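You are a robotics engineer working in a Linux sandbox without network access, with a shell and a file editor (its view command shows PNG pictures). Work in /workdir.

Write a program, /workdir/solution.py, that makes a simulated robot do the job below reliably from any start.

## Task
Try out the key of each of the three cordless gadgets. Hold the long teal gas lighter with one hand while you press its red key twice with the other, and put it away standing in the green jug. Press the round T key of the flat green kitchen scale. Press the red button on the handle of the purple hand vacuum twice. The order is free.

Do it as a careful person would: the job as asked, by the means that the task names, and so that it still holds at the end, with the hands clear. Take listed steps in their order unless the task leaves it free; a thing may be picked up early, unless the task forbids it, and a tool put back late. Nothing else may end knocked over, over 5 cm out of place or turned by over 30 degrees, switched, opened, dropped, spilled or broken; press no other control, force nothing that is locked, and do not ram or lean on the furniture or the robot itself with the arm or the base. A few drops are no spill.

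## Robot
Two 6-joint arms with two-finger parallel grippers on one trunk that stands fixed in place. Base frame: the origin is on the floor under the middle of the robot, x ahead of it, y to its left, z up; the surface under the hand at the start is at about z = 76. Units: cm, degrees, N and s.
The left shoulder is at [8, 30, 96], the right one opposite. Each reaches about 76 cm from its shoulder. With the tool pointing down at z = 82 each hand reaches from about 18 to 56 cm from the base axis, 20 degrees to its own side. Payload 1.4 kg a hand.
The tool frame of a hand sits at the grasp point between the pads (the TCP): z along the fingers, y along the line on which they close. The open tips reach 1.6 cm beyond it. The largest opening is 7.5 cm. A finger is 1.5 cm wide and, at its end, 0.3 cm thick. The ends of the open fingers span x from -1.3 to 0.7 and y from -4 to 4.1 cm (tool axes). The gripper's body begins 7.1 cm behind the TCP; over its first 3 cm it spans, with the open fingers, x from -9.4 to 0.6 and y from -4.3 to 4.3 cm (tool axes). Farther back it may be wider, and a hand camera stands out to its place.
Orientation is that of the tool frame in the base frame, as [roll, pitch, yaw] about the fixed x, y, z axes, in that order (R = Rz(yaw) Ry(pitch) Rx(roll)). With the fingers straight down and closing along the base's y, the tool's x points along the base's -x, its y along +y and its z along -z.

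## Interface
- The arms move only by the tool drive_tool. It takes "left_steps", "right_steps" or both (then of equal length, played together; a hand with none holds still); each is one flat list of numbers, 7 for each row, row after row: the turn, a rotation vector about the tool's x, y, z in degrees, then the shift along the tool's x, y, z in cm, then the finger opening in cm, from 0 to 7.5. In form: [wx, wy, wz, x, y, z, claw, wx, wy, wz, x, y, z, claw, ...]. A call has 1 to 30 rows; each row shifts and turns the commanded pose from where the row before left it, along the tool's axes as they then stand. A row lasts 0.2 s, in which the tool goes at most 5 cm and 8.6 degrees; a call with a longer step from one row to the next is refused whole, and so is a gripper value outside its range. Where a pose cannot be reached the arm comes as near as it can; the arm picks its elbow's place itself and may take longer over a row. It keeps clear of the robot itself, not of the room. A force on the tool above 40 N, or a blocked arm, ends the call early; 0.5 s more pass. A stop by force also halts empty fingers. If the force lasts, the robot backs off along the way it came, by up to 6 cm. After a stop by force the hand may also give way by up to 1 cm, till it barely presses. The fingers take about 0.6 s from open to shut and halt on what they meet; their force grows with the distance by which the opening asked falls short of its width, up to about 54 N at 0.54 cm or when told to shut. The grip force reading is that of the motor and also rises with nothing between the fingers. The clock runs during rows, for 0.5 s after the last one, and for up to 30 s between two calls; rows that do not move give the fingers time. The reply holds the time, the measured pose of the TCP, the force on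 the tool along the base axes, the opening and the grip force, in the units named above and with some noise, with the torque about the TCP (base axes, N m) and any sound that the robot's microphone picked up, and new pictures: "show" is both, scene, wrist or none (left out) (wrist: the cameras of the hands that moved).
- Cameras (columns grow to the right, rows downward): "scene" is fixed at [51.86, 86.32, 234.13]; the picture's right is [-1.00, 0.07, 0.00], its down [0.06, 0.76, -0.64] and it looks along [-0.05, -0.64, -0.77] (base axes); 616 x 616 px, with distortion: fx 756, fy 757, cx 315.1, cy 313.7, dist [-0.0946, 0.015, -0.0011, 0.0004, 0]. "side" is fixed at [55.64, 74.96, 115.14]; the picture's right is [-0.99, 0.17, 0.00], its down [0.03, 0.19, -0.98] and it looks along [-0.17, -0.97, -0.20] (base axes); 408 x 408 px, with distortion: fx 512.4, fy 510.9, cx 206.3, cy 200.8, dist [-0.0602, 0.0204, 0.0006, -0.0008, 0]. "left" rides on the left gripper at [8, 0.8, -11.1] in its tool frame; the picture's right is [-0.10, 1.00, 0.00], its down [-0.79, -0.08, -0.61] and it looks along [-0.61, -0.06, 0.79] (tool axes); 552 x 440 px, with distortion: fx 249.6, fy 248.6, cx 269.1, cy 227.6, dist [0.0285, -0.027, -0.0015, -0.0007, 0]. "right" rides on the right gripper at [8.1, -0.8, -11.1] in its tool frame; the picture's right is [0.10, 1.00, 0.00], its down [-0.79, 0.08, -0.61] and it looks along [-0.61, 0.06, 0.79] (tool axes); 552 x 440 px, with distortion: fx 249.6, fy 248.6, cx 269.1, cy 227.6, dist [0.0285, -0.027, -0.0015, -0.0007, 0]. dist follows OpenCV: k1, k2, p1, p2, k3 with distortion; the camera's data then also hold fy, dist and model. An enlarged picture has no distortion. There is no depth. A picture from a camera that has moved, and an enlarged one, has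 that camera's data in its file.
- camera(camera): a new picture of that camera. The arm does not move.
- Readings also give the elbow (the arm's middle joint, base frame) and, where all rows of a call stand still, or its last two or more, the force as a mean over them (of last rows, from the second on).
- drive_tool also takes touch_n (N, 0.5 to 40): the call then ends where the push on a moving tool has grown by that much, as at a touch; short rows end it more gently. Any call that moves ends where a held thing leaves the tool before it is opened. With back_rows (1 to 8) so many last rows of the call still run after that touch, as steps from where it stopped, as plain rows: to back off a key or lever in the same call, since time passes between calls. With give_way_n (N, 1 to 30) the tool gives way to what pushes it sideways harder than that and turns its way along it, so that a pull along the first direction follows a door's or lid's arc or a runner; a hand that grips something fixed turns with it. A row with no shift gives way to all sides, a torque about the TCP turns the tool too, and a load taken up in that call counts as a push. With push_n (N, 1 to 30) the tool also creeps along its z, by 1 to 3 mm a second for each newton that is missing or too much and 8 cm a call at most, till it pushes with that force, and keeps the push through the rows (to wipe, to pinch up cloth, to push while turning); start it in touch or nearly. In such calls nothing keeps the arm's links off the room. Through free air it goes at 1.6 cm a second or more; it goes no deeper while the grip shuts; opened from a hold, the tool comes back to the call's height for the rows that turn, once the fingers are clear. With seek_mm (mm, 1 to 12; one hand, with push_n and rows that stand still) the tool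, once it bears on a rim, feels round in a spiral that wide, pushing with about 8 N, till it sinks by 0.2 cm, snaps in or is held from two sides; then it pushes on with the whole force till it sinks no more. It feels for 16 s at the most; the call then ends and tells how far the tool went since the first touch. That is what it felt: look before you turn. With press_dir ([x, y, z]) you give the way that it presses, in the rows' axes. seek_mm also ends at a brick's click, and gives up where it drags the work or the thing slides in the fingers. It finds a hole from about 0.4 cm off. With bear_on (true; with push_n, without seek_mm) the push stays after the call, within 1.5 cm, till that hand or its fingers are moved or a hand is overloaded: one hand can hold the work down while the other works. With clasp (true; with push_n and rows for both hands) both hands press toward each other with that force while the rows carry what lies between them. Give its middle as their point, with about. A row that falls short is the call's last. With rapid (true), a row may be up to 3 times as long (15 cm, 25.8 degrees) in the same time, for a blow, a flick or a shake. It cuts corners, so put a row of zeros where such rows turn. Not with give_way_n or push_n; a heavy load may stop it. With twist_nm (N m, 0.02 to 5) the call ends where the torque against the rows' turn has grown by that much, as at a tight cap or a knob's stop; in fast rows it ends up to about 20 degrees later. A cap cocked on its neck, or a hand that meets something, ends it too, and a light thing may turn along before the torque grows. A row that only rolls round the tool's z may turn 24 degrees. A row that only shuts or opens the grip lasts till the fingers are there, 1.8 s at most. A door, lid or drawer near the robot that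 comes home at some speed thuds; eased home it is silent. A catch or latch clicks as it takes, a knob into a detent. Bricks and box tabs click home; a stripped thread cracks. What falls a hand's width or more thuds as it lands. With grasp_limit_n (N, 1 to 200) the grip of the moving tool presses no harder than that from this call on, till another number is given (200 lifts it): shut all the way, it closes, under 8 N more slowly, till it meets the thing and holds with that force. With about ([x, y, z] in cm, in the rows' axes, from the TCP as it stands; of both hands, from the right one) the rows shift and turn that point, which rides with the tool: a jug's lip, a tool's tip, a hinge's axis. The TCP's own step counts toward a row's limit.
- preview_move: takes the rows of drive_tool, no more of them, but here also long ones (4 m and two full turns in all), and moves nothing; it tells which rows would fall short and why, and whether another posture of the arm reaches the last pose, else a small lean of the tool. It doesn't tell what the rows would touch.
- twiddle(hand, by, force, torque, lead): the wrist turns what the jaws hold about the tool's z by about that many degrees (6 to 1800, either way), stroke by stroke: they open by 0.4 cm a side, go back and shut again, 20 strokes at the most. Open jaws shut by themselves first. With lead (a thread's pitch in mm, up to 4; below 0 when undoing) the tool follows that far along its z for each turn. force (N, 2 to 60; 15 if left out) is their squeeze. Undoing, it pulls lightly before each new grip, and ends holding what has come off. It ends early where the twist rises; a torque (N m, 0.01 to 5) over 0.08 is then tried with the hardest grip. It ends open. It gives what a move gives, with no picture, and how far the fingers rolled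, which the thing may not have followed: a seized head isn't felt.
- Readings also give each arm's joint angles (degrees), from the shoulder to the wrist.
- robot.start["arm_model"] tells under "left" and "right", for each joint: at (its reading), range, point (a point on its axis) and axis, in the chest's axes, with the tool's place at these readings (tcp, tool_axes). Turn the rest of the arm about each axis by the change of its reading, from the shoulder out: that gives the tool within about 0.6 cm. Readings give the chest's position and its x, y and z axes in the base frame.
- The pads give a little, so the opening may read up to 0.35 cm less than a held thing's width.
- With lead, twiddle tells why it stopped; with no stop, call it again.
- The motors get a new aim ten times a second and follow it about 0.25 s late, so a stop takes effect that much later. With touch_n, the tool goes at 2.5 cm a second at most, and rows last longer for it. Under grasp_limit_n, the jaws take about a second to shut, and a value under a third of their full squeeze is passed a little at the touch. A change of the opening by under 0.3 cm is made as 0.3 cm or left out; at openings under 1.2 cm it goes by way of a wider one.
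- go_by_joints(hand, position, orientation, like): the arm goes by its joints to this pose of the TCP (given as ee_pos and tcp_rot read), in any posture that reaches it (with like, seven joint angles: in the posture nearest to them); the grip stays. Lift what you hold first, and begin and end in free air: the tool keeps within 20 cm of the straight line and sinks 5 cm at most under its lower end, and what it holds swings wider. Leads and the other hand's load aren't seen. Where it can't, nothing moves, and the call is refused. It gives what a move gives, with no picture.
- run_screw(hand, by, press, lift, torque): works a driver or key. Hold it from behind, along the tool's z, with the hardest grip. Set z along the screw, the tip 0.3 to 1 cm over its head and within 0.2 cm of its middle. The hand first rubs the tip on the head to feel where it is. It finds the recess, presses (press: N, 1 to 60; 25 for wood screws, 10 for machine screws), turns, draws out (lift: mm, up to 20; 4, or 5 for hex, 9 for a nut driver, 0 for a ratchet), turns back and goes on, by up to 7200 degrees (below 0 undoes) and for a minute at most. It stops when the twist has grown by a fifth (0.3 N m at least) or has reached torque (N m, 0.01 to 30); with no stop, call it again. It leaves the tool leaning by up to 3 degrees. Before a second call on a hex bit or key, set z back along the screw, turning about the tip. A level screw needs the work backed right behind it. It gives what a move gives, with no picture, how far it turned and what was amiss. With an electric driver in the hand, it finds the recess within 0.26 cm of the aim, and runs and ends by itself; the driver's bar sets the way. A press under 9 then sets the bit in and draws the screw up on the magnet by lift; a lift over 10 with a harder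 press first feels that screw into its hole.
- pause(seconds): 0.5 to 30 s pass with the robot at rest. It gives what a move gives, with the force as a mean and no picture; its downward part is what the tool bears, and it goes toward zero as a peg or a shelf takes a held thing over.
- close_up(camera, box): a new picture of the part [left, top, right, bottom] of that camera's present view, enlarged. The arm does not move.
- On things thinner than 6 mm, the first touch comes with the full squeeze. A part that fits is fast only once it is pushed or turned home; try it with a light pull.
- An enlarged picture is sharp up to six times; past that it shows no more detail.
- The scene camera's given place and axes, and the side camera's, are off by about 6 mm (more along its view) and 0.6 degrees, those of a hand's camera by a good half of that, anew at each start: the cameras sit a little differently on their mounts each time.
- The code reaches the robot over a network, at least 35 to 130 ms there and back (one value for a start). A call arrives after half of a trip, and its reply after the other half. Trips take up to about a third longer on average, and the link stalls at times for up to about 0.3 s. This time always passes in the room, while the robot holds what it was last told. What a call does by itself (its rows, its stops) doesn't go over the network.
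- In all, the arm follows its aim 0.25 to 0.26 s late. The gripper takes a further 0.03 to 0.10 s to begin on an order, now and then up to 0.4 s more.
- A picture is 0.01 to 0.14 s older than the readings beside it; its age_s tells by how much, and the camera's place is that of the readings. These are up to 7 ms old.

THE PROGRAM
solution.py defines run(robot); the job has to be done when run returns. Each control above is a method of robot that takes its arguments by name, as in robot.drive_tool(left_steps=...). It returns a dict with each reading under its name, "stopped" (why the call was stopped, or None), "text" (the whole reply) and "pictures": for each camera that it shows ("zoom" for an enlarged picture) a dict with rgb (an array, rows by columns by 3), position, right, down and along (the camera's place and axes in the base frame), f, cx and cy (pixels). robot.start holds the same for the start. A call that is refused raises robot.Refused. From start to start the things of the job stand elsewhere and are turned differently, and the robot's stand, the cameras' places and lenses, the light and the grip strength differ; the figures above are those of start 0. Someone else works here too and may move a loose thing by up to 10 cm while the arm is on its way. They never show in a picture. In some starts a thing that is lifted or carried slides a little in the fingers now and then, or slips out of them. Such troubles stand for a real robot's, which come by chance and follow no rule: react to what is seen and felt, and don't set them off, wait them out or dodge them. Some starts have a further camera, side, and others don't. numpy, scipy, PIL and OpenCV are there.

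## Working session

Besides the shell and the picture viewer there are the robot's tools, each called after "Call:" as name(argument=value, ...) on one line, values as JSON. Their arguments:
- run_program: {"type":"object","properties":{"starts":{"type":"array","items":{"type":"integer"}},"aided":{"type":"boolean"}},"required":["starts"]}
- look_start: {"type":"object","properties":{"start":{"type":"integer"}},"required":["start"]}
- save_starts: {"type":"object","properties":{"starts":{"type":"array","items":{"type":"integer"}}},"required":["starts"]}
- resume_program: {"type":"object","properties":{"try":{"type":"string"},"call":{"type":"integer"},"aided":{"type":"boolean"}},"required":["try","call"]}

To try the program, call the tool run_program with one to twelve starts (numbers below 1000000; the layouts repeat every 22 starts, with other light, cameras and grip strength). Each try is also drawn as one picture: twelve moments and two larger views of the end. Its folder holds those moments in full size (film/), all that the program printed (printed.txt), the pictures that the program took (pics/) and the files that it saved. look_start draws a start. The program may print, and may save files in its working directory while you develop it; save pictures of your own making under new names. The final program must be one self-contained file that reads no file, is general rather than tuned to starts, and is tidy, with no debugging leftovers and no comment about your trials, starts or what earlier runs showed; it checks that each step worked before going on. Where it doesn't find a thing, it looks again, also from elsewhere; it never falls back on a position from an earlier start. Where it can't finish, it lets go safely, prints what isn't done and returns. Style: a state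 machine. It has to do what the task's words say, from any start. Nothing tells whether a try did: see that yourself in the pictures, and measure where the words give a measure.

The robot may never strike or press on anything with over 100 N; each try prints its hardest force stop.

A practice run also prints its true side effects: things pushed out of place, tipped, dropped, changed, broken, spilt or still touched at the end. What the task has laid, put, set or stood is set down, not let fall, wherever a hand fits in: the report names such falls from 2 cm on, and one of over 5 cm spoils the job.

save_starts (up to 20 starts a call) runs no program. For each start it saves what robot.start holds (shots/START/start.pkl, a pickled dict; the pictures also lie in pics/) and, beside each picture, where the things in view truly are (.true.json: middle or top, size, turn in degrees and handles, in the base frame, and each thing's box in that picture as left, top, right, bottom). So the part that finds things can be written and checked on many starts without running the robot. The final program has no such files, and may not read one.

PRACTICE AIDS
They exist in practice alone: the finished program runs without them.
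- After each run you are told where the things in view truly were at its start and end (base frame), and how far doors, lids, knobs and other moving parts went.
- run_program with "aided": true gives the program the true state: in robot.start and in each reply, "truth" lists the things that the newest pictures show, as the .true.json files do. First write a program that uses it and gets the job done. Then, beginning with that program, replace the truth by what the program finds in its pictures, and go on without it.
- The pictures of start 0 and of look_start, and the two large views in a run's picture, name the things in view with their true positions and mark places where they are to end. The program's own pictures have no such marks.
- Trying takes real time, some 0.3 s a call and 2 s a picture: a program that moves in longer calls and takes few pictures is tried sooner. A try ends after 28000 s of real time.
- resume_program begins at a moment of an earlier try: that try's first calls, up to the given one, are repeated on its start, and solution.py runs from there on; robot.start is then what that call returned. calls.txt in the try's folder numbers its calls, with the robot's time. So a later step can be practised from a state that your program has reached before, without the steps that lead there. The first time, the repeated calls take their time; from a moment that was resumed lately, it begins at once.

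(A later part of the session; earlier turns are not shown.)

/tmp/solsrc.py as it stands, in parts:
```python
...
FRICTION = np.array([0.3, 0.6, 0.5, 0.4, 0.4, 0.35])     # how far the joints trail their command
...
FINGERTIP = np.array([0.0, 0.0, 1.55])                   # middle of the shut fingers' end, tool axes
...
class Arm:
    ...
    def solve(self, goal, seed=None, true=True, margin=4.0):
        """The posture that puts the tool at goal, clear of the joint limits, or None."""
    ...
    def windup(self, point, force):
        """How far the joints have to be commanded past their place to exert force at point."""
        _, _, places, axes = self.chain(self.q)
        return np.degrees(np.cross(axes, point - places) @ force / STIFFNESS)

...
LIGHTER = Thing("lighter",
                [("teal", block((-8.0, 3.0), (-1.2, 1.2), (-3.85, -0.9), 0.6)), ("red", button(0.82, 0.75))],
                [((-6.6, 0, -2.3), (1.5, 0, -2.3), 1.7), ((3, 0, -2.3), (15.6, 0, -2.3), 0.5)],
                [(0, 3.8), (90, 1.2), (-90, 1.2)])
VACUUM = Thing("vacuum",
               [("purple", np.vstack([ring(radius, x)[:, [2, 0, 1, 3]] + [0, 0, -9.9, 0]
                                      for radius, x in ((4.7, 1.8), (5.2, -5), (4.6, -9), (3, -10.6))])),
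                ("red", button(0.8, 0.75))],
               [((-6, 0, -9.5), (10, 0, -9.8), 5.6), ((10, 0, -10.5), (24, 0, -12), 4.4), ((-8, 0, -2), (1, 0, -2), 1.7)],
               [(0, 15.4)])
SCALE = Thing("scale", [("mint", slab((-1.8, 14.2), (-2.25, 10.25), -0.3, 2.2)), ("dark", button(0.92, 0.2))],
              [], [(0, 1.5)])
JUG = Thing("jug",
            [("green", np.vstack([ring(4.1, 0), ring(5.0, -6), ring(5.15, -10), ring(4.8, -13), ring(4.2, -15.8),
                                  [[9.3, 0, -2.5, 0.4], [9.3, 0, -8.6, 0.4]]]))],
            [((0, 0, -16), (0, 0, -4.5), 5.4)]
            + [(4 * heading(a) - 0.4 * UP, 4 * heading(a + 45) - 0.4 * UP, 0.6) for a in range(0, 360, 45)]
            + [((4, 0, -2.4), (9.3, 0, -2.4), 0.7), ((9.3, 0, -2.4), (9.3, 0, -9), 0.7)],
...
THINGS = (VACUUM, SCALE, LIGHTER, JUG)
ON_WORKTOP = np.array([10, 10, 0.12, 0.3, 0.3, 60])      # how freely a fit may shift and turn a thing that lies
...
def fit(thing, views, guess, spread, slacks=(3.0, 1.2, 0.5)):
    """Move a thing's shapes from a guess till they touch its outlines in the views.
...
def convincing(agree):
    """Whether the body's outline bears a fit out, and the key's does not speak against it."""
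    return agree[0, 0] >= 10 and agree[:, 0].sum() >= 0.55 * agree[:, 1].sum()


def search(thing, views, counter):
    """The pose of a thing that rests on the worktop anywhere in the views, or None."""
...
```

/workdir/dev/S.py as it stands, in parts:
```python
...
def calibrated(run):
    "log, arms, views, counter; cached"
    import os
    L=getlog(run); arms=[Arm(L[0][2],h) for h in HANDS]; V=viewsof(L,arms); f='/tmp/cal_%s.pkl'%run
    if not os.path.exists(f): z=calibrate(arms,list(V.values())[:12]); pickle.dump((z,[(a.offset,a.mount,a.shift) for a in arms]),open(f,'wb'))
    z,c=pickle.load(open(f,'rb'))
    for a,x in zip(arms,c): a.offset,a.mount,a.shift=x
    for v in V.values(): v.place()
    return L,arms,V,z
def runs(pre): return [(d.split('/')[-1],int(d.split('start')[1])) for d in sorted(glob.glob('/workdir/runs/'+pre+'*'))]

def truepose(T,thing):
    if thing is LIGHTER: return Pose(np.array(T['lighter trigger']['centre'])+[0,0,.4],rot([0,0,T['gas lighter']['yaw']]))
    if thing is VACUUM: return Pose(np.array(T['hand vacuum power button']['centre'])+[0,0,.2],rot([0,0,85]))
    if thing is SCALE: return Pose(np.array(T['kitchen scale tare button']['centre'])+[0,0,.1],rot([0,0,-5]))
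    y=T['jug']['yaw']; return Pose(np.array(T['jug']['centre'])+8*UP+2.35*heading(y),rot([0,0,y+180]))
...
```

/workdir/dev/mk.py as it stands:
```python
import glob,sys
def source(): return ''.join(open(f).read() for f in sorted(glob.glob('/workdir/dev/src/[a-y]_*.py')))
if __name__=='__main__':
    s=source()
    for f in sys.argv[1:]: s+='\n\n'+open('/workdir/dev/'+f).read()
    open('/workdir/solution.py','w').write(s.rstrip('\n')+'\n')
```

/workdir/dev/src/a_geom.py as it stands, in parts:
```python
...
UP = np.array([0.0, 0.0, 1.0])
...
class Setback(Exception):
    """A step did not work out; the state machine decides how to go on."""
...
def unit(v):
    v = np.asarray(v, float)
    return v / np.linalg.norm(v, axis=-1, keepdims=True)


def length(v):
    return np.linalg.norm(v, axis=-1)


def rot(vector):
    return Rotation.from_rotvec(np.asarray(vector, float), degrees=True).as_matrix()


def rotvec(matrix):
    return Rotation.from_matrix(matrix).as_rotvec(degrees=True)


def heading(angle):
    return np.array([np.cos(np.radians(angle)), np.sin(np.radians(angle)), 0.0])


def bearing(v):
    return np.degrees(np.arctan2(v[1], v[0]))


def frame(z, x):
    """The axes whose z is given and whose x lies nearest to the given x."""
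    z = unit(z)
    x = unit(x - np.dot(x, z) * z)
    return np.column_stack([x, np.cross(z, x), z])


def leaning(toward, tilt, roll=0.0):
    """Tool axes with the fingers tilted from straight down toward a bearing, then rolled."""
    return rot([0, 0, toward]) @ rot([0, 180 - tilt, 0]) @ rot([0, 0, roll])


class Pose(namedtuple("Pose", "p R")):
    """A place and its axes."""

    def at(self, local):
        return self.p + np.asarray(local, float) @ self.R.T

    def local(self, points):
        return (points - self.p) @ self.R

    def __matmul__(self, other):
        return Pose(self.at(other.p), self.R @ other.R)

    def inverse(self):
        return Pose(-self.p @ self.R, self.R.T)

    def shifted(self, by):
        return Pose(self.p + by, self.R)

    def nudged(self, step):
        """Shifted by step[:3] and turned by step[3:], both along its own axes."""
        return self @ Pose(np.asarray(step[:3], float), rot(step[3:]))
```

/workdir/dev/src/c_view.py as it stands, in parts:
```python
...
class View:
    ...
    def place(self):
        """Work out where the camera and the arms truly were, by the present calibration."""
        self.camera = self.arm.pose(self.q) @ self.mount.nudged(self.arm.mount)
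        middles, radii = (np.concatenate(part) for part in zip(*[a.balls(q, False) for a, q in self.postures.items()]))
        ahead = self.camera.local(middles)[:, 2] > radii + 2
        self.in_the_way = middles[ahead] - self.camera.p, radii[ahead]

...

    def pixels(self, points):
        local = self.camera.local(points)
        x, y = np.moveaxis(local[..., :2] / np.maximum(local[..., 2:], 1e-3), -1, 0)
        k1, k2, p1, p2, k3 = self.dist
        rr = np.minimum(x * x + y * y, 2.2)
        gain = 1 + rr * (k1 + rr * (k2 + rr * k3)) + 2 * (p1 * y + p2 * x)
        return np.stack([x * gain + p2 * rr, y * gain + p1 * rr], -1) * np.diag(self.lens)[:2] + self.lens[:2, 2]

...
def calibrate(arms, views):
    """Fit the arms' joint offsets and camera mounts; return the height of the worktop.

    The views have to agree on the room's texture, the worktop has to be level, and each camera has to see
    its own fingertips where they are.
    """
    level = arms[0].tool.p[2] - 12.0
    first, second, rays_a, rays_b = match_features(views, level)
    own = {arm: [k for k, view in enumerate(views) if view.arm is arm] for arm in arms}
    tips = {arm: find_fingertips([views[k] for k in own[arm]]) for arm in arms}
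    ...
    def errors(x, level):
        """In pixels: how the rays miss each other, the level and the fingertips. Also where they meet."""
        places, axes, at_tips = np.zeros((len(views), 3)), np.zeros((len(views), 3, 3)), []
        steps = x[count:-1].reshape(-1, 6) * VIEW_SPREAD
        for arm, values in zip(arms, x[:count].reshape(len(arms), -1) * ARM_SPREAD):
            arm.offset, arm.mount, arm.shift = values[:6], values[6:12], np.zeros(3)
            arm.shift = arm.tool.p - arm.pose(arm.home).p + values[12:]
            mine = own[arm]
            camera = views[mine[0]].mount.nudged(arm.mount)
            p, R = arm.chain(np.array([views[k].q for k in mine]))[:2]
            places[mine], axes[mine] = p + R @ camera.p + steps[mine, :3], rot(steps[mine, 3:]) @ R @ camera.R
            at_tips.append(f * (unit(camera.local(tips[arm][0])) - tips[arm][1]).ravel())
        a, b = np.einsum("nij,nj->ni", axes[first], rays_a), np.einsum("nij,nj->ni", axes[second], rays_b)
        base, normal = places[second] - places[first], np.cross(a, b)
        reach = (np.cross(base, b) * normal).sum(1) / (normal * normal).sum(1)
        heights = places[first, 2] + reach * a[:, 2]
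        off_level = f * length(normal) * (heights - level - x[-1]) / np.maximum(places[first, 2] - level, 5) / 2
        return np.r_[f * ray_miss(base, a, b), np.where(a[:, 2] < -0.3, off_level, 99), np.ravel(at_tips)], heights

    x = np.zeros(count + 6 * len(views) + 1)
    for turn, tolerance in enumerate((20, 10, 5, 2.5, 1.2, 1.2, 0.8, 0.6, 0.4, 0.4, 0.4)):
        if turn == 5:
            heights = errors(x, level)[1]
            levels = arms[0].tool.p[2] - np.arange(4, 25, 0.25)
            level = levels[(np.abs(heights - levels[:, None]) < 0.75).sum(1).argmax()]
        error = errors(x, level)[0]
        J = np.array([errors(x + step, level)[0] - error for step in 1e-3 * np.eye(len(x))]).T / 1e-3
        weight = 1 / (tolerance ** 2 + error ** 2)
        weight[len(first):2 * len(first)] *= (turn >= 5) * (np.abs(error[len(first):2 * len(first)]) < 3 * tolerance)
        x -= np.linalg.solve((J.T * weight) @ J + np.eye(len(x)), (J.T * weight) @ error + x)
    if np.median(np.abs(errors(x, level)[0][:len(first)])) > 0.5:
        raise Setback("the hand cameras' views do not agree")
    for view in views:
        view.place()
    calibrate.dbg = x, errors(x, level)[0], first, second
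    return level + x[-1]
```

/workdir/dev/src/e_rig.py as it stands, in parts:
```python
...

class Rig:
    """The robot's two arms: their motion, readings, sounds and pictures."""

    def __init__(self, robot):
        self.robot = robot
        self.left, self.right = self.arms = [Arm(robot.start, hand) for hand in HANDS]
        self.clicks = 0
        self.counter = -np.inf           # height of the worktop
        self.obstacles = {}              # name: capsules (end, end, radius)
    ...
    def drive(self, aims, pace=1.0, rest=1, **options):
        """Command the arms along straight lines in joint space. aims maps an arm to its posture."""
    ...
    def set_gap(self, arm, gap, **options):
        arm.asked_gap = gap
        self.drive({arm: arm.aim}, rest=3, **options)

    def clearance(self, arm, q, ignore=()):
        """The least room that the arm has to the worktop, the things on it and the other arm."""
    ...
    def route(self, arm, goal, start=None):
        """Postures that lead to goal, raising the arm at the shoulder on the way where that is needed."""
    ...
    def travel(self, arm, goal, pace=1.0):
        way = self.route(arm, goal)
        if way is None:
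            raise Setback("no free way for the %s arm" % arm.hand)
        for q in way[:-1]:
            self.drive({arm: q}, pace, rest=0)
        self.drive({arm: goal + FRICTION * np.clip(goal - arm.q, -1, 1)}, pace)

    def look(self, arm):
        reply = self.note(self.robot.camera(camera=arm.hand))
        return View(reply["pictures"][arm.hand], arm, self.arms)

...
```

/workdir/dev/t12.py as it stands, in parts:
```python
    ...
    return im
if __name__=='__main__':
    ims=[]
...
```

View /workdir/dev/m1.png

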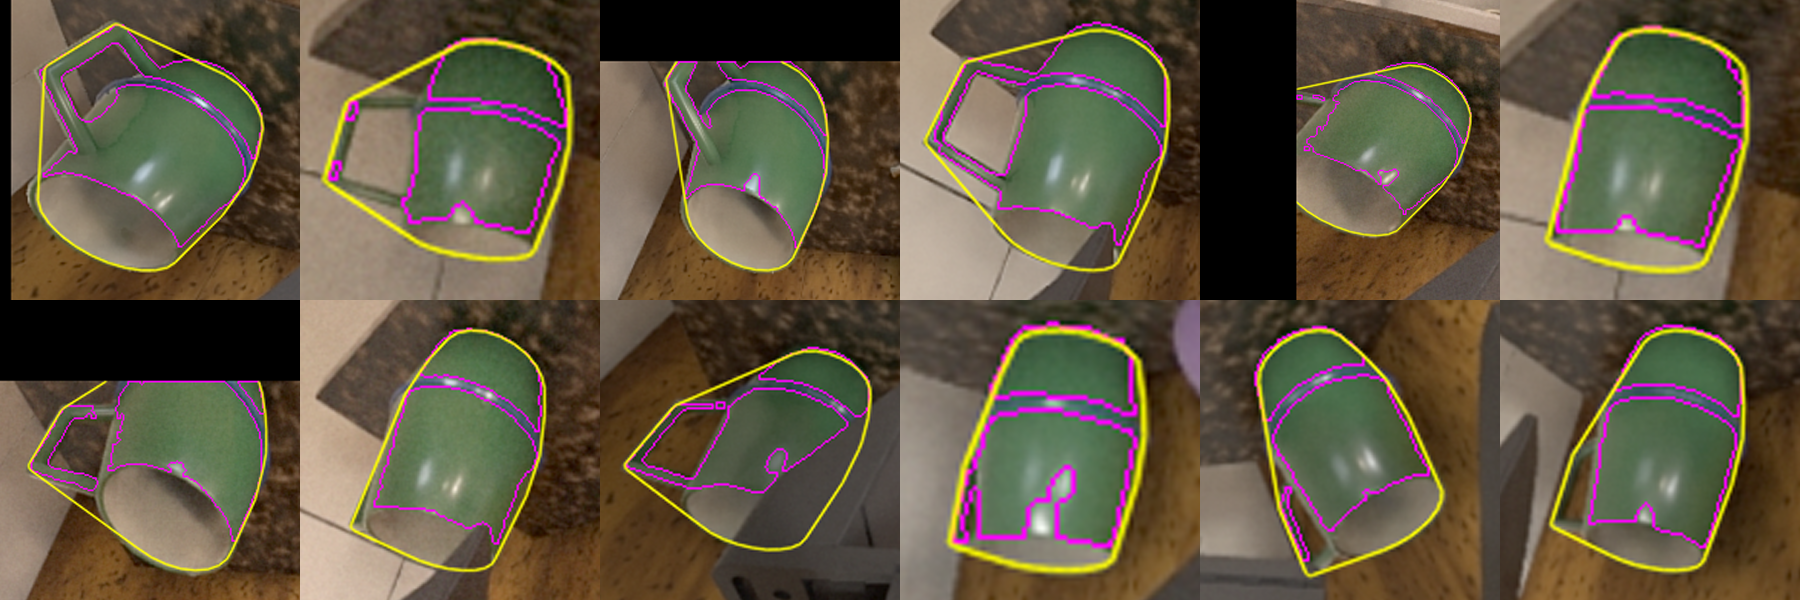

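```bash
cd /workdir; python3 - <<'EOF'
s=open('dev/src/a_geom.py').read()
s=s.replace('''class Pose(''','''def in_sight(eye, points, middles, radii):
    """Which of the points can be seen from the eye past the balls."""
    lines, middles = points - eye, middles - eye
    nearest = unit(lines) @ middles.T
    along = np.clip(nearest, 0, length(lines)[:, None] - 0.5)
    return ((middles ** 2).sum(1) - 2 * along * nearest + along ** 2 > radii ** 2).all(1)


class Pose(''')
open('dev/src/a_geom.py','w').write(s)
s=open('dev/src/c_view.py').read()
a=s.index("        self.in_the_way ="); b=s.index("    def pixels")
s=s[:a]+'''        self.in_the_way = middles[ahead], radii[ahead]

    def sees(self, points):
        """Which of the points lie in the picture with no part of the arms before them."""
        pixels = self.pixels(points)
        inside = ((pixels > 3) & (pixels < self.size - 4)).all(1) & (self.camera.local(points)[:, 2] > 3)
        return inside & in_sight(self.camera.p, points, *self.in_the_way)

'''+s[b:]
s=s.replace("return the height of the worktop.","return points that lie on the worktop.")
s=s.replace("        heights = places[first, 2] + reach * a[:, 2]\n","        points = places[first] + reach[:, None] * a\n").replace("(heights - level - x[-1])","(points[:, 2] - level - x[-1])").replace("np.ravel(at_tips)], heights","np.ravel(at_tips)], points").replace("heights = errors(x, level)[1]","heights = errors(x, level)[1][:, 2]")
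a=s.index("    if np.median(np.abs(errors")
s=s[:a]+'''    error, points = errors(x, level)
    miss, flat = np.abs(error[:len(first)]), np.abs(points[:, 2] - level - x[-1]) < 0.25
    if np.median(miss) > 0.5 or flat.sum() < 50:
        raise Setback("the hand cameras' views do not agree")
    for view in views:
        view.place()
    return points[flat & (miss < 0.5)]


'''
open('dev/src/c_view.py','w').write(s)
s=open('dev/S.py').read()
s=s.replace("    return L,arms,V,z\n","    return L,arms,V,np.median(z[:,2])\n")
open('dev/S.py','w').write(s)

s=open('dev/src/e_rig.py').read()
s=s.replace('''    def look(self, arm):''','''    def steer(self, arm, goal, pace=0.4):
        """One short step to a pose, leading each joint by as much as it now trails."""
        q = arm.solve(goal, arm.q, margin=1.0)
        if q is None:
            raise Setback("the %s arm cannot reach a pose" % arm.hand)
        way, lead = q - arm.q, np.clip(arm.aim - arm.q, -3 * FRICTION, 3 * FRICTION)
        turned = (way * lead < 0) & (np.abs(way) > 0.12)
        self.drive({arm: q + np.where(turned, FRICTION * np.clip(way / 0.6, -1, 1), lead)}, pace)

    def settle(self, arm, goal, tolerance=0.15):
        for _ in range(5):
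            if length(arm.pose().p - goal.p) > tolerance:
                self.steer(arm, goal)

    def free_posture(self, arm, goal, room=0.0, seed=None, ignore=()):
        """A posture for the pose that leaves so much room, or None."""
        q = arm.solve(goal, seed)
        return q if q is not None and self.clearance(arm, q, ignore) >= room else None

    def vantage(self, arm, points, nearest=24, skip=0):
        """A posture from which the arm's camera has the points in plain sight, or None."""
        target, other = points.mean(0), self.other(arm)
        toward, found = bearing(target - arm.shoulder), []
        for distance, tilt, turn, roll in itertools.product(range(nearest, 80, 8), (25, 40, 55, 70), (0, 30, -30), (0, 70, -70)):
            R = leaning(toward + turn, tilt, roll)
            eye = target - distance * R @ CLEAR_SIGHT
            goal = Pose(eye - R @ CAMERA, R)
            if goal.p[2] < self.counter + 20 or not in_sight(eye, points, *other.balls(other.q, False)).all():
                continue
            q = self.free_posture(arm, goal, 2.0)
            if q is not None and all(length(eye - e) > 12 for e in found) and self.route(arm, q):
                found.append(eye)
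                if len(found) > skip:
                    return q
        return None

    def look(self, arm):''')
s=s.replace("class Rig:",'''CAMERA = np.array([8.0, 0.0, -11.1])                     # a hand's camera, tool axes
CLEAR_SIGHT = unit([-0.25, 0.0, 1.0])                    # the middle of what it sees beyond the fingers


class Rig:''')
open('dev/src/e_rig.py','w').write(s)
EOF
cat > dev/src/f_job.py <<'EOF'
# ---------------------------------------------------------------- the job

# Fingertip places and (bearing, tilt, roll) from which the hands look over the worktop.
SURVEY = {"left": [(38, 22, 102, -20, 10, 0), (40, 12, 110, -40, 25, 0), (44, 10, 104, -25, 25, 75),
                   (44, 8, 100, -75, 32, -20), (43, 10, 101, 5, 28, 25), (46, 4, 100, -30, 20, 0)],
          "right": [(40, -30, 102, 0, 10, 0), (41, -42, 108, -22, 22, 0), (46, -32, 105, 0, 25, 80),
                    (46, -28, 101, 60, 32, 30), (46, -32, 102, -60, 28, -10), (46, -26, 103, 10, 20, -50)]}
RAISE = np.array([0, -20, -5, 15, 0, 0])                 # takes a hand up from where it starts
# Ways to take the lighter: the fingers' lean toward its nozzle, the camera's side, the distance behind its key.
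WORKING_GRIPS = [(lean, 1, 2.5) for lean in (30, 25, 20)]
SHIFTING_GRIPS = [(lean, side, back) for back in (2.5, -1.5) for lean in (10, 0, -10, -20, -30, 20, 30) for side in (1, -1)]
NOZZLE_TIP = np.array([16.0, 0.0, -2.3])                 # in the lighter's axes
LIGHTER_BALLS = np.array([[x, 0, -2.3, 1.7] for x in (-6.5, -4, -1, 1.5)] + [[x, 0, -2.3, 0.6] for x in (5, 8, 11, 13.5, 15.5)])
IN_HAND = np.array([1.0, 1.0, 1.0, 10, 10, 10])          # how freely a fit may shift and turn the held lighter
JUG_DEPTH = 15.2
HOVER = 3.5


def body_points(thing, pose):
    return pose.at(np.vstack([balls[:, :3] for _, balls in thing.parts]))


def fingertip_on(key, R, height):
    """The tool pose with axes R whose shut fingers' lowest edge is at a height over the key's middle."""
    tip = FINGERTIP + np.tanh(-5 * key.R[:, 2] @ R) * [0.4, 0.25, 0]
    return Pose(key.at([0, 0, height]) - R @ tip, R)


class Job:
    """The state machine. Each state is a method that returns the next state."""

    def __init__(self, robot):
        self.rig = Rig(robot)
        self.holder, self.presser = self.rig.right, self.rig.left
        self.worktop = None                              # points seen on the worktop
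        self.poses = {}                                  # where the things lie, by name
        self.presses = {"vacuum": 2, "scale": 1, "lighter": 2}
        self.held = None                                 # the lighter's pose in the holder's tool axes
        self.stowed = False
        self.setbacks = []

    def run(self):
        state = self.survey
        while state:
            try:
                state = state()
            except (Setback, self.rig.robot.Refused) as trouble:
                print("%s: %s" % (state.__name__, trouble))
                self.setbacks.append(state)
                state = None if state == self.finish else self.recover if len(self.setbacks) < 14 else self.finish
        for name, count in self.presses.items():
            if count > 0:
                print("Not done: the %s's key still needs %d press(es)." % (name, count))
        if not self.stowed:
            print("Not done: the lighter is not standing in the jug.")

    # ---- knowing where things are

    def remember(self, thing, pose):
        self.poses[thing.name] = pose
        self.rig.obstacles[thing.name] = [(pose.at(a), pose.at(b), radius) for a, b, radius in thing.bulk]

    def spot(self, thing, views):
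        """Find a lying thing in the views, near its known place or else anywhere; tell whether that worked."""
        pose = self.poses.get(thing.name)
        if pose is not None:
            pose, agree = fit(thing, views, pose._replace(p=np.r_[pose.p[:2], self.rest_height(thing, pose)]), ON_WORKTOP)
        if pose is None or not convincing(agree):
            pose = search(thing, views, self.rig.counter)
        if pose is not None:
            self.remember(thing, pose)
        return pose is not None

    def rest_height(self, thing, pose):
        return self.rig.counter + thing.rests[0 if pose.R[2, 2] > 0.7 else 1][1]

    def locate(self, thing, arm):
        """Look at a thing afresh: where it was, from two sides if need be, then all over the worktop."""
        for skip in range(2 if thing.name in self.poses else 0):
            q = self.rig.vantage(arm, body_points(thing, self.poses[thing.name]), skip=skip)
            if q is not None:
                self.rig.travel(arm, q)
                if self.spot(thing, [self.rig.look(arm)]):
                    return
        for looker in [a for a in (arm, self.rig.other(arm)) if not len(a.load)]:
            views = []
            for place in SURVEY[looker.hand]:
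                q = self.rig.free_posture(looker, self.survey_pose(place), 1.0)
                if q is not None and self.rig.route(looker, q):
                    self.rig.travel(looker, q)
                    views.append(self.rig.look(looker))
                    if self.spot(thing, views[-2:]):
                        return
            self.park(looker)
        raise Setback("the %s is not in sight" % thing.name)

    def survey_pose(self, place):
        return Pose(np.array(place[:3], float) + UP * (self.rig.left.tool.p[2] - 88.5), leaning(*place[3:]))

    def park(self, arm):
        q = np.r_[0, arm.home[1:4], 90, 0] + RAISE
        if np.abs(q - arm.q).max() > 3:
            self.rig.travel(arm, q)

    def front_edge(self, y):
        """The x at which the worktop begins, at this y."""
        nearest = np.argsort(np.abs(self.worktop[:, 1] - y))[:len(self.worktop) // 3]
        return np.percentile(self.worktop[nearest, 0], 2)

    # ---- states

    def survey(self):
        rig, views = self.rig, []
        if not self.setbacks:
            rig.drive({arm: arm.home + RAISE for arm in rig.arms})
        for places in zip(*[SURVEY[arm.hand] for arm in rig.arms]):
            rig.drive({arm: arm.solve(self.survey_pose(place), true=False) for arm, place in zip(rig.arms, places)})
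            views += [rig.look(arm) for arm in rig.arms]
        self.worktop = calibrate(rig.arms, views)
        rig.counter = np.median(self.worktop[:, 2])
        for thing in THINGS:
            self.spot(thing, views)
        return self.choose

    def choose(self):
        if self.worktop is None:
            return self.survey
        for thing in THINGS:
            if thing.name not in self.poses and self.setbacks.count(self.choose) < 2:
                self.locate(thing, self.holder)
        steps = [(self.presses["vacuum"] > 0 and self.held is None, self.try_vacuum),
                 (self.presses["scale"] > 0 and self.held is None, self.try_scale),
                 (not self.stowed and self.held is None, self.pick_up),
                 (self.presses["lighter"] > 0 and self.held is not None, self.try_lighter),
                 (self.held is not None, self.stow)]
        return next((state for due, state in steps if due and self.setbacks.count(state) < 5), self.finish)

    def try_vacuum(self):
        self.try_key(VACUUM)
        return self.choose

    def try_scale(self):
        self.try_key(SCALE)
        return self.choose

    def try_key(self, thing):
        """Press the key of a thing that lies on the worktop as often as is still due."""
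        rig = self.rig
        if thing.name not in self.poses:
            self.locate(thing, self.holder)
        arm = min(rig.arms, key=lambda a: length(a.shoulder - self.poses[thing.name].p) - 6 * a.side)
        self.park(rig.other(arm))
        rig.set_gap(arm, 0.0)
        planned = None
        for _ in range(6):
            key = self.poses[thing.name]
            if planned is None or length(key.p - planned.p) > 1.5:
                planned, (R, q) = key, self.plan_poke(arm, key)
                rig.travel(arm, q)
            rig.steer(arm, fingertip_on(key, R, HOVER))
            view = rig.look(arm)
            if not self.spot(thing, [view]):
                self.locate(thing, arm)
                planned = None
            elif length(self.poses[thing.name].p - planned.p) <= 1.5:
                key = self.measure_key(thing, view)
                self.press(thing, arm, R, lambda: key)
                if self.presses[thing.name] <= 0:
                    rig.steer(arm, fingertip_on(key, R, HOVER + 2))
                    return
                rig.steer(arm, fingertip_on(key, R, HOVER + 1.5))
        raise Setback("the %s keeps moving" % thing.name)

    def plan_poke(self, arm, key):
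        """The most upright tool axes that can press a key from above, and a posture over it."""
        toward = bearing(key.p - arm.shoulder)
        for tilt, turn, roll in itertools.product(range(15, 66, 5), (0, 15, -15), (90 * arm.side, -90 * arm.side)):
            R = leaning(toward + turn, tilt, roll)
            q = self.rig.free_posture(arm, fingertip_on(key, R, HOVER + 3), 1.0)
            if q is not None and q[2] > 25 and self.rig.free_posture(arm, fingertip_on(key, R, 0), -1.4, q) is not None:
                return R, q
        raise Setback("a key is out of reach")

    def measure_key(self, thing, view):
        """The key's pose, from an enlarged picture of it."""
        pose, key = self.poses[thing.name], thing._replace(parts=thing.parts[1:])
        pose = pose._replace(p=np.r_[pose.p[:2], self.rest_height(thing, pose)])
        zoom = self.rig.zoom(view, body_points(key, pose), 30)
        pose, agree = fit(key, [zoom], pose, np.array([1, 1, 0.1, 0.1, 0.1, 0.1]), (1.0, 0.4))
        if not convincing(agree):
            raise Setback("the %s's key is not plain to see" % thing.name)
        return pose

    def press(self, thing, arm, R, key, brace=None):
        """Press a key once from just over it, till it clicks. key() tells its pose; brace is the arm that holds it."""
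        rig = self.rig
        for height in (2.2, 1.4, 0.8):
            rig.steer(arm, fingertip_on(key(), R, height))
        rig.settle(arm, fingertip_on(key(), R, 0.4), 0.12)
        arms = [a for a in (arm, brace) if a]
        heard, force, limit = rig.clicks, 0.0, 28.0
        try:
            rig.steer(arm, fingertip_on(key(), R, 0.0))
            slack = {a: a.aim for a in arms}
            while force < limit:
                off = (arm.pose().p - fingertip_on(key(), arm.pose().R, 0).p) @ key().R
                if off[2] < -1.0 or length(off[:2]) > 0.7:
                    break
                back = arm.solve(arm.pose().shifted(key().R[:, :2] @ -off[:2]), arm.q, margin=0)
                if back is not None and length(off[:2]) > 0.1:
                    slack[arm] = slack[arm] + 0.6 * (back - arm.q)
                force += 1.5 + 0.1 * force
                push = -force * key().R[:, 2]
                rig.drive({a: slack[a] + a.windup(key().p, push if a is arm else -push) for a in arms}, 0.15)
                if rig.clicks > heard:
                    limit = min(limit, 1.3 * force + 2)
            rig.drive(slack, 0.3, rest=0)
            rig.steer(arm, fingertip_on(key(), R, 2.0))
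        finally:
            self.presses[thing.name] -= rig.clicks - heard
        if rig.clicks == heard:
            raise Setback("the %s's key did not click" % thing.name)

    def pick_up(self):
        rig, arm = self.rig, self.holder
        self.park(self.presser)
        rig.set_gap(arm, 7.5)
        self.locate(JUG, arm)
        self.locate(LIGHTER, arm)
        rig.set_gap(arm, 5.5)
        for _ in range(4):
            seen = self.poses["lighter"]
            grip, q = self.plan_grip(seen, WORKING_GRIPS + SHIFTING_GRIPS)
            if grip is None:
                raise Setback("no way to take the lighter")
            rig.travel(arm, q)
            rig.steer(arm, self.grip_pose(seen, grip, 4.0))
            if not self.spot(LIGHTER, [rig.look(arm)]):
                raise Setback("the lighter is not where it was")
            lighter = self.poses["lighter"]
            if length(lighter.at([-4, 0, 0]) - seen.at([-4, 0, 0])) + length(lighter.p - seen.p) < 1.5:
                break
        else:
            raise Setback("the lighter keeps moving")
        for height in (2.5, 1.2, 0.3):
            rig.steer(arm, self.grip_pose(lighter, grip, height))
        rig.settle(arm, self.grip_pose(lighter, grip, 0))
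        rig.set_gap(arm, 3.6)
        rig.set_gap(arm, 0.0)
        if not 1.8 < arm.gap < 3.4:
            raise Setback("the fingers did not close on the lighter's handle")
        self.hold(arm.pose().inverse() @ lighter)
        for height in (2.0, 4.0):
            rig.steer(arm, self.grip_pose(lighter, grip, height))
        self.check_hold([rig.look(arm)])
        return self.choose if grip in WORKING_GRIPS else self.shift

    def grip_pose(self, lighter, grip, height):
        lean, side, back = grip
        along = heading(bearing(lighter.R[:, 0]))
        place = np.r_[lighter.at([-back, 0, -2.3])[:2], self.rig.counter + 2.15 + height]
        return Pose(place, frame(along * np.sin(np.radians(lean)) - UP * np.cos(np.radians(lean)), along * side))

    def plan_grip(self, lighter, grips):
        """The first of the grips that the holder can make, and a posture over it."""
        for grip in grips:
            q = self.rig.free_posture(self.holder, self.grip_pose(lighter, grip, 0), 0.0, ignore=["lighter"])
            if q is not None:
                q = self.rig.free_posture(self.holder, self.grip_pose(lighter, grip, 6), 0.0, q)
            if q is not None:
                return grip, q
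        return None, None

    def hold(self, held):
        """Note how the lighter lies in the holder's fingers, or with None that it is let go."""
        self.held = held
        self.holder.load = np.zeros((0, 4)) if held is None else np.c_[held.at(LIGHTER_BALLS[:, :3]), LIGHTER_BALLS[:, 3]]
        self.rig.obstacles.pop("lighter", None)

    def carried(self):
        return self.holder.pose() @ self.held

    def check_hold(self, views):
        """See how the lighter lies in the fingers now."""
        if self.holder.gap < 0.5:
            raise Setback("the lighter slipped out")
        pose, agree = fit(LIGHTER, views, self.carried(), IN_HAND)
        if not convincing(agree):
            raise Setback("the held lighter is not plain to see")
        self.hold(self.holder.pose().inverse() @ pose)

    def shift(self):
        """Lay the lighter where it can be taken with a grip that leaves its key free."""
        self.lay_down(lambda lighter: self.plan_grip(lighter, WORKING_GRIPS[:1])[0] is not None)
        return self.choose

    def plan_laying(self, suits):
        arm, now = self.holder, self.carried()
        roll = min((0, 90, -90), key=lambda r: -(self.poses["lighter"].R @ rot([-r, 0, 0]))[2, 2])
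        places = []
        for y, inward, yaw in itertools.product(range(-42, -5, 3), (4, 6, 8), (85, 70, 100, -85, -70, -100)):
            R = rot([0, 0, yaw]) @ rot([roll, 0, 0])
            lighter = Pose(np.array([self.front_edge(y) + inward, y, self.rig.counter + dict(LIGHTER.rests)[roll]]), R)
            balls = lighter.at(LIGHTER_BALLS[:, :3])
            if balls[-1, 0] > self.front_edge(y) and length(balls - self.poses.get("scale", Pose(0, np.eye(3))).at([6, 4, 0])).min() > 11:
                places.append((length(lighter.p - now.p) + 0.15 * length(rotvec(R @ now.R.T)), lighter))
        for _, lighter in sorted(places, key=lambda p: p[0]):
            goal = lighter @ self.held.inverse()
            q = self.rig.free_posture(arm, goal.shifted(0.8 * UP), 0.0)
            q = None if q is None else self.rig.free_posture(arm, goal.shifted(4 * UP), 1.0, q)
            if q is not None and self.rig.route(arm, q):
                load, arm.load = arm.load, np.zeros((0, 4))
                good, arm.load = suits(lighter.shifted([1.0, 0, 0])) and suits(lighter.shifted([0, -1.5, 0])), load
                if good:
                    return lighter, goal, q
        raise Setback("no place to lay the lighter")

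    def lay_down(self, suits):
        rig, arm = self.rig, self.holder
        lighter, goal, q = self.plan_laying(suits)
        rig.travel(arm, q, 0.5)
        self.check_hold([rig.look(arm)])
        goal = goal.shifted(lighter.at([-2.5, 0, 0]) - (goal @ self.held).at([-2.5, 0, 0]))
        for height in (2.0, 0.8, 0.0):
            rig.steer(arm, goal.shifted(height * UP))
        self.hold(None)
        rig.set_gap(arm, 5.5)
        self.remember(LIGHTER, lighter)
        rig.steer(arm, goal.shifted(4 * UP))

    def plan_showing(self):
        """A posture that holds the lighter out to the presser, the presser's tool axes in the lighter's, and its posture."""
        rig, holder, presser = self.rig, self.holder, self.presser
        y, now = holder.shoulder[1] / 2, holder.q
        facing = unit(self.held.R[:, 2])
        try:
            for room, inward, yaw, roll in itertools.product((1.0, 0.0), (5, 3, 1), (90, 70, 110, 45, 135, 20, 160), (20, 35, 5, 60)):
                R = rot([0, 0, yaw]) @ rot([-roll, 0, 0])
                lighter = Pose(np.array([self.front_edge(y) + inward, y, rig.counter + 10]), R)
                holder.q = rig.free_posture(holder, lighter @ self.held.inverse(), 1.0, ignore=["arm"])
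                for lean, around, side in itertools.product((30, 40, 50), (0, 25, -25), (1, -1)) if holder.q is not None else ():
                    poke = rot([0, 0, around]) @ frame(rot([0, lean, 0]) @ -UP, np.array([0.0, side, 0.0]))
                    q = rig.free_posture(presser, fingertip_on(lighter, R @ poke, HOVER + 2), 1.0)
                    low = None if q is None else presser.solve(fingertip_on(lighter, R @ poke, 0), q, margin=8)
                    if low is not None and self.hand_room(low) >= room:
                        return holder.q, poke, q
        finally:
            holder.q = now
        raise Setback("no way to bring both hands to the lighter's key")

    def hand_room(self, q):
        """The room between the holder and the presser at posture q, the presser's fingertips aside."""
        (a, ra), (b, rb) = self.presser.balls(q), self.holder.balls(self.holder.q, False)
        return (length(a[:, None] - b) - ra[:, None] - rb).min()

    def try_lighter(self):
        rig, holder, presser = self.rig, self.holder, self.presser
        rig.set_gap(presser, 0.0)
        shown, poke, q = self.plan_showing()
        if np.abs(shown - holder.q).max() > 5:
            self.park(presser)
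            rig.travel(holder, shown, 0.5)
        self.check_hold([rig.look(holder)])
        rig.travel(presser, q)
        for _ in range(5):
            before = self.carried()
            rig.steer(presser, fingertip_on(before, before.R @ poke, HOVER))
            views = [rig.look(arm) for arm in rig.arms]
            self.check_hold(views)
            self.check_hold(views + [rig.zoom(view, self.carried().at([[2, 0, -1], [-2, 0, -1]]), 30) for view in views])
            if length(self.carried().p - before.p) < 1.0:
                self.press(LIGHTER, presser, self.carried().R @ poke, self.carried, holder)
                rig.steer(presser, fingertip_on(self.carried(), self.carried().R @ poke, HOVER + 2))
            if self.presses["lighter"] <= 0:
                return self.choose
        raise Setback("the lighter keeps sliding")

    def stowing_pose(self, plan, depth):
        """The tool pose that has the nozzle's tip so deep in the jug, with the lighter through the middle of its mouth."""
        toward, lean = plan
        lean = min(np.radians(lean), np.arctan2(2.2, max(depth, 1e-3)))
        down = heading(toward) * np.sin(lean) - UP * np.cos(lean)
        fingers = self.held.R[2] * [0, 1, 1]
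        R = frame(down, heading(toward)) @ frame([1, 0, 0], fingers).T
        return Pose(self.poses["jug"].p + down * depth / np.cos(lean) - R @ NOZZLE_TIP, R) @ self.held.inverse()

    def plan_stowing(self):
        arm = self.holder
        toward = bearing(self.poses["jug"].p - arm.shoulder)
        for lean, turn in itertools.product((8, 16, 24, 32, 40, 0), (0, 15, -15, 30, -30, 45, -45)):
            plan, load = (toward + turn, lean), arm.load
            entry = q = self.rig.free_posture(arm, self.stowing_pose(plan, -4), 0.5, ignore=["arm"])
            arm.load = np.zeros((0, 4))
            for depth in (0, 5, 10, JUG_DEPTH):
                q = None if q is None or q[2] < 18 else self.rig.free_posture(arm, self.stowing_pose(plan, depth), -1.0, q, ["arm"])
            arm.load = load
            if q is not None:
                return plan, entry
        raise Setback("no way to put the lighter into the jug")

    def stow(self):
        rig, holder, watcher = self.rig, self.holder, self.presser
        self.park(watcher)
        for _ in range(4):
            jug, (plan, entry) = self.poses["jug"], self.plan_stowing()
            rig.travel(holder, entry, 0.5)
            q = rig.vantage(watcher, jug.at([[0, 0, 0], [0, 0, -6], [0, 0, 20]]), nearest=40)
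            if q is None:
                raise Setback("no place from which to watch the jug")
            rig.travel(watcher, q)
            view = rig.look(watcher)
            self.check_hold([view, rig.look(holder), rig.zoom(view, body_points(LIGHTER, self.carried()), 20)])
            if not self.spot(JUG, [view]):
                self.locate(JUG, watcher)
            if length(self.poses["jug"].p - jug.p) < 1.5:
                break
        else:
            raise Setback("the jug keeps moving")
        self.remember(JUG, jug)
        for depth in (-3, -1, 2, 5, 8, 11, 13, 14.5, JUG_DEPTH):
            rig.steer(holder, self.stowing_pose(plan, depth))
        lighter, tool = self.carried(), holder.pose()
        self.hold(None)
        for gap in (holder.gap + 0.6, holder.gap + 1.6, holder.gap + 2.8, 7.5):
            rig.set_gap(holder, gap)
        for back in (4, 8):
            rig.steer(holder, tool.nudged([0, 0, -back, 0, 0, 0]))
        self.remember(LIGHTER, lighter)
        self.stowed = True
        return self.choose

    def recover(self):
        raise KeyboardInterrupt

    def finish(self):
        for arm in self.rig.arms:
            self.park(arm)


def run(robot):
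    Job(robot).run()
EOF
cat > dev/sim.py <<'EOF'
"kinematic dry run of the planners on true layouts"
from S import *
class Fake:
    Refused=KeyError
    def __init__(s,st): s.start=st
def mkjob(i):
    s,T=load(i); j=Job(Fake(s)); r=j.rig; r.counter=76
    for th in THINGS: j.remember(th,truepose(T,th))
    ex=T['kitchen scale']['centre'][0]-8.5; ys=np.random.RandomState(0).uniform(-60,20,600)
    j.worktop=np.c_[ex+(ys-5)*.087+np.random.RandomState(1).uniform(0.3,25,600),ys,76+0*ys]
    for a in r.arms: a.q=a.aim=np.r_[0,a.home[1:4],90,0]+RAISE
    return j,T
if __name__=='__main__':
  for i in map(int,sys.argv[1:]) if sys.argv[1:] else range(22):
    j,T=mkjob(i); r=j.rig; o=[]; t=time.time(); H=j.holder
    if i==0: print([[a.solve(j.survey_pose(p)) is not None for p in SURVEY[a.hand]] for a in r.arms])
    try:
        for th,a in((VACUUM,r.right),(SCALE,r.left)):
            a.asked_gap=0; R,q=j.plan_poke(a,j.poses[th.name]); o.append('%s t%.0f r%s'%(th.name[0],np.degrees(np.arccos(-R[2,2])),len(r.route(a,q) or [])))
        H.asked_gap=5.5
        for k in range(2):
            g,q=j.plan_grip(j.poses['lighter'],WORKING_GRIPS+SHIFTING_GRIPS); o.append(g)
            P=j.grip_pose(j.poses['lighter'],g,0); j.hold(P.inverse()@j.poses['lighter']); H.q=q; H.asked_gap=2.4
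            if g in WORKING_GRIPS: break
            l,goal,q=j.plan_laying(lambda l:j.plan_grip(l,WORKING_GRIPS[:1])[0] is not None); o.append('lay%s%.0f'%(l.p[:2].round(),bearing(l.R[:,0]))); j.hold(None); j.remember(LIGHTER,l); H.asked_gap=5.5
        sh,poke,q=j.plan_showing(); n=len(r.route(H,sh) or []); H.q=sh; c=j.carried(); o.append('show x%.0f yaw%.0f nx%.2f poke%s r%d,%d'%(c.p[0],bearing(c.R[:,0]),c.R[0,2],poke[:,2].round(1),n,len(r.route(r.left,q) or [])))
        plan,e=j.plan_stowing(); n=len(r.route(H,e) or []); H.q=e; o.append('stow %.0f %d r%d'%(plan[0]-bearing(j.poses['jug'].p-H.shoulder),plan[1],n))
        q=r.vantage(r.left,j.poses['jug'].at([[0,0,0],[0,0,-6],[0,0,20]]),nearest=40); o.append(None if q is None else r.left.pose(q).p.round())
    except Exception as e: o.append(repr(e))
    print(i,*o,'%.0fs'%(time.time()-t))
EOF
python3 dev/sim.py
```

```text
[[True, True, True, True, True, True], [True, True, True, True, True, True]]
0 v t30 r1 s t15 r1 (10, -1, 2.5) lay[ 51. -24.]100 (30, 1, 2.5) Setback("no way to bring both hands to the lighter's key") 4s
1 v t20 r1 s t15 r1 (10, 1, 2.5) lay[ 42. -33.]70 (30, 1, 2.5) Setback("no way to bring both hands to the lighter's key") 4s
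2 v t20 r1 s t15 r1 None TypeError('cannot unpack non-iterable NoneType object') 0s
3 v t30 r1 s t15 r1 (30, 1, 2.5) Setback("no way to bring both hands to the lighter's key") 5s
4 v t25 r1 s t15 r1 (10, 1, 2.5) lay[ 47. -18.]85 (30, 1, 2.5) Setback("no way to bring both hands to the lighter's key") 4s
5 v t30 r1 s t15 r1 (30, 1, 2.5) Setback("no way to bring both hands to the lighter's key") 5s
6 v t30 r1 s t15 r1 (10, -1, 2.5) lay[ 51. -27.]100 (30, 1, 2.5) Setback("no way to bring both hands to the lighter's key") 4s
7 v t30 r1 s t15 r1 (25, 1, 2.5) Setback("no way to bring both hands to the lighter's key") 4s
8 v t35 r1 s t15 r1 (20, 1, 2.5) Setback("no way to bring both hands to the lighter's key") 4s
9 v t30 r1 s t15 r1 (0, 1, 2.5) lay[ 49. -21.]-85 (30, 1, 2.5) Setback("no way to bring both hands to the lighter's key") 4s
10 v t35 r1 s t15 r1 (10, 1, 2.5) lay[ 51. -15.]-70 (30, 1, 2.5) Setback("no way to bring both hands to the lighter's key") 4s
11 v t30 r1 s t15 r1 (10, 1, 2.5) lay[ 51. -21.]85 (30, 1, 2.5) Setback("no way to bring both hands to the lighter's key") 4s
12 v t35 r1 s t15 r1 (30, 1, 2.5) Setback("no way to bring both hands to the lighter's key") 4s
13 v t30 r1 s t15 r1 (25, 1, 2.5) Setback("no way to bring both hands to the lighter's key") 4s
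14 v t30 r1 s t15 r1 (-20, 1, -1.5) lay[ 51. -24.]-85 (30, 1, 2.5) Setback("no way to bring both hands to the lighter's key") 4s
15 v t30 r1 s t15 r1 (10, 1, 2.5) lay[ 47. -27.]70 (30, 1, 2.5) Setback("no way to bring both hands to the lighter's key") 4s
16 v t20 r1 s t15 r1 None TypeError('cannot unpack non-iterable NoneType object') 0s
17 v t25 r1 s t15 r1 (30, 1, 2.5) Setback("no way to bring both hands to the lighter's key") 4s
18 v t30 r1 s t15 r1 (-20, 1, 2.5) lay[ 51. -24.]100 (30, 1, 2.5) Setback("no way to bring both hands to the lighter's key") 4s
19 v t20 r1 s t15 r1 (30, 1, 2.5) Setback("no way to bring both hands to the lighter's key") 4s
20 v t45 r1 s t15 r1 (10, -1, 2.5) lay[ 52. -21.]70 (30, 1, 2.5) Setback("no way to bring both hands to the lighter's key") 5s
21 v t30 r1 s t15 r1 (25, 1, 2.5) Setback("no way to bring both hands to the lighter's key") 4s
```

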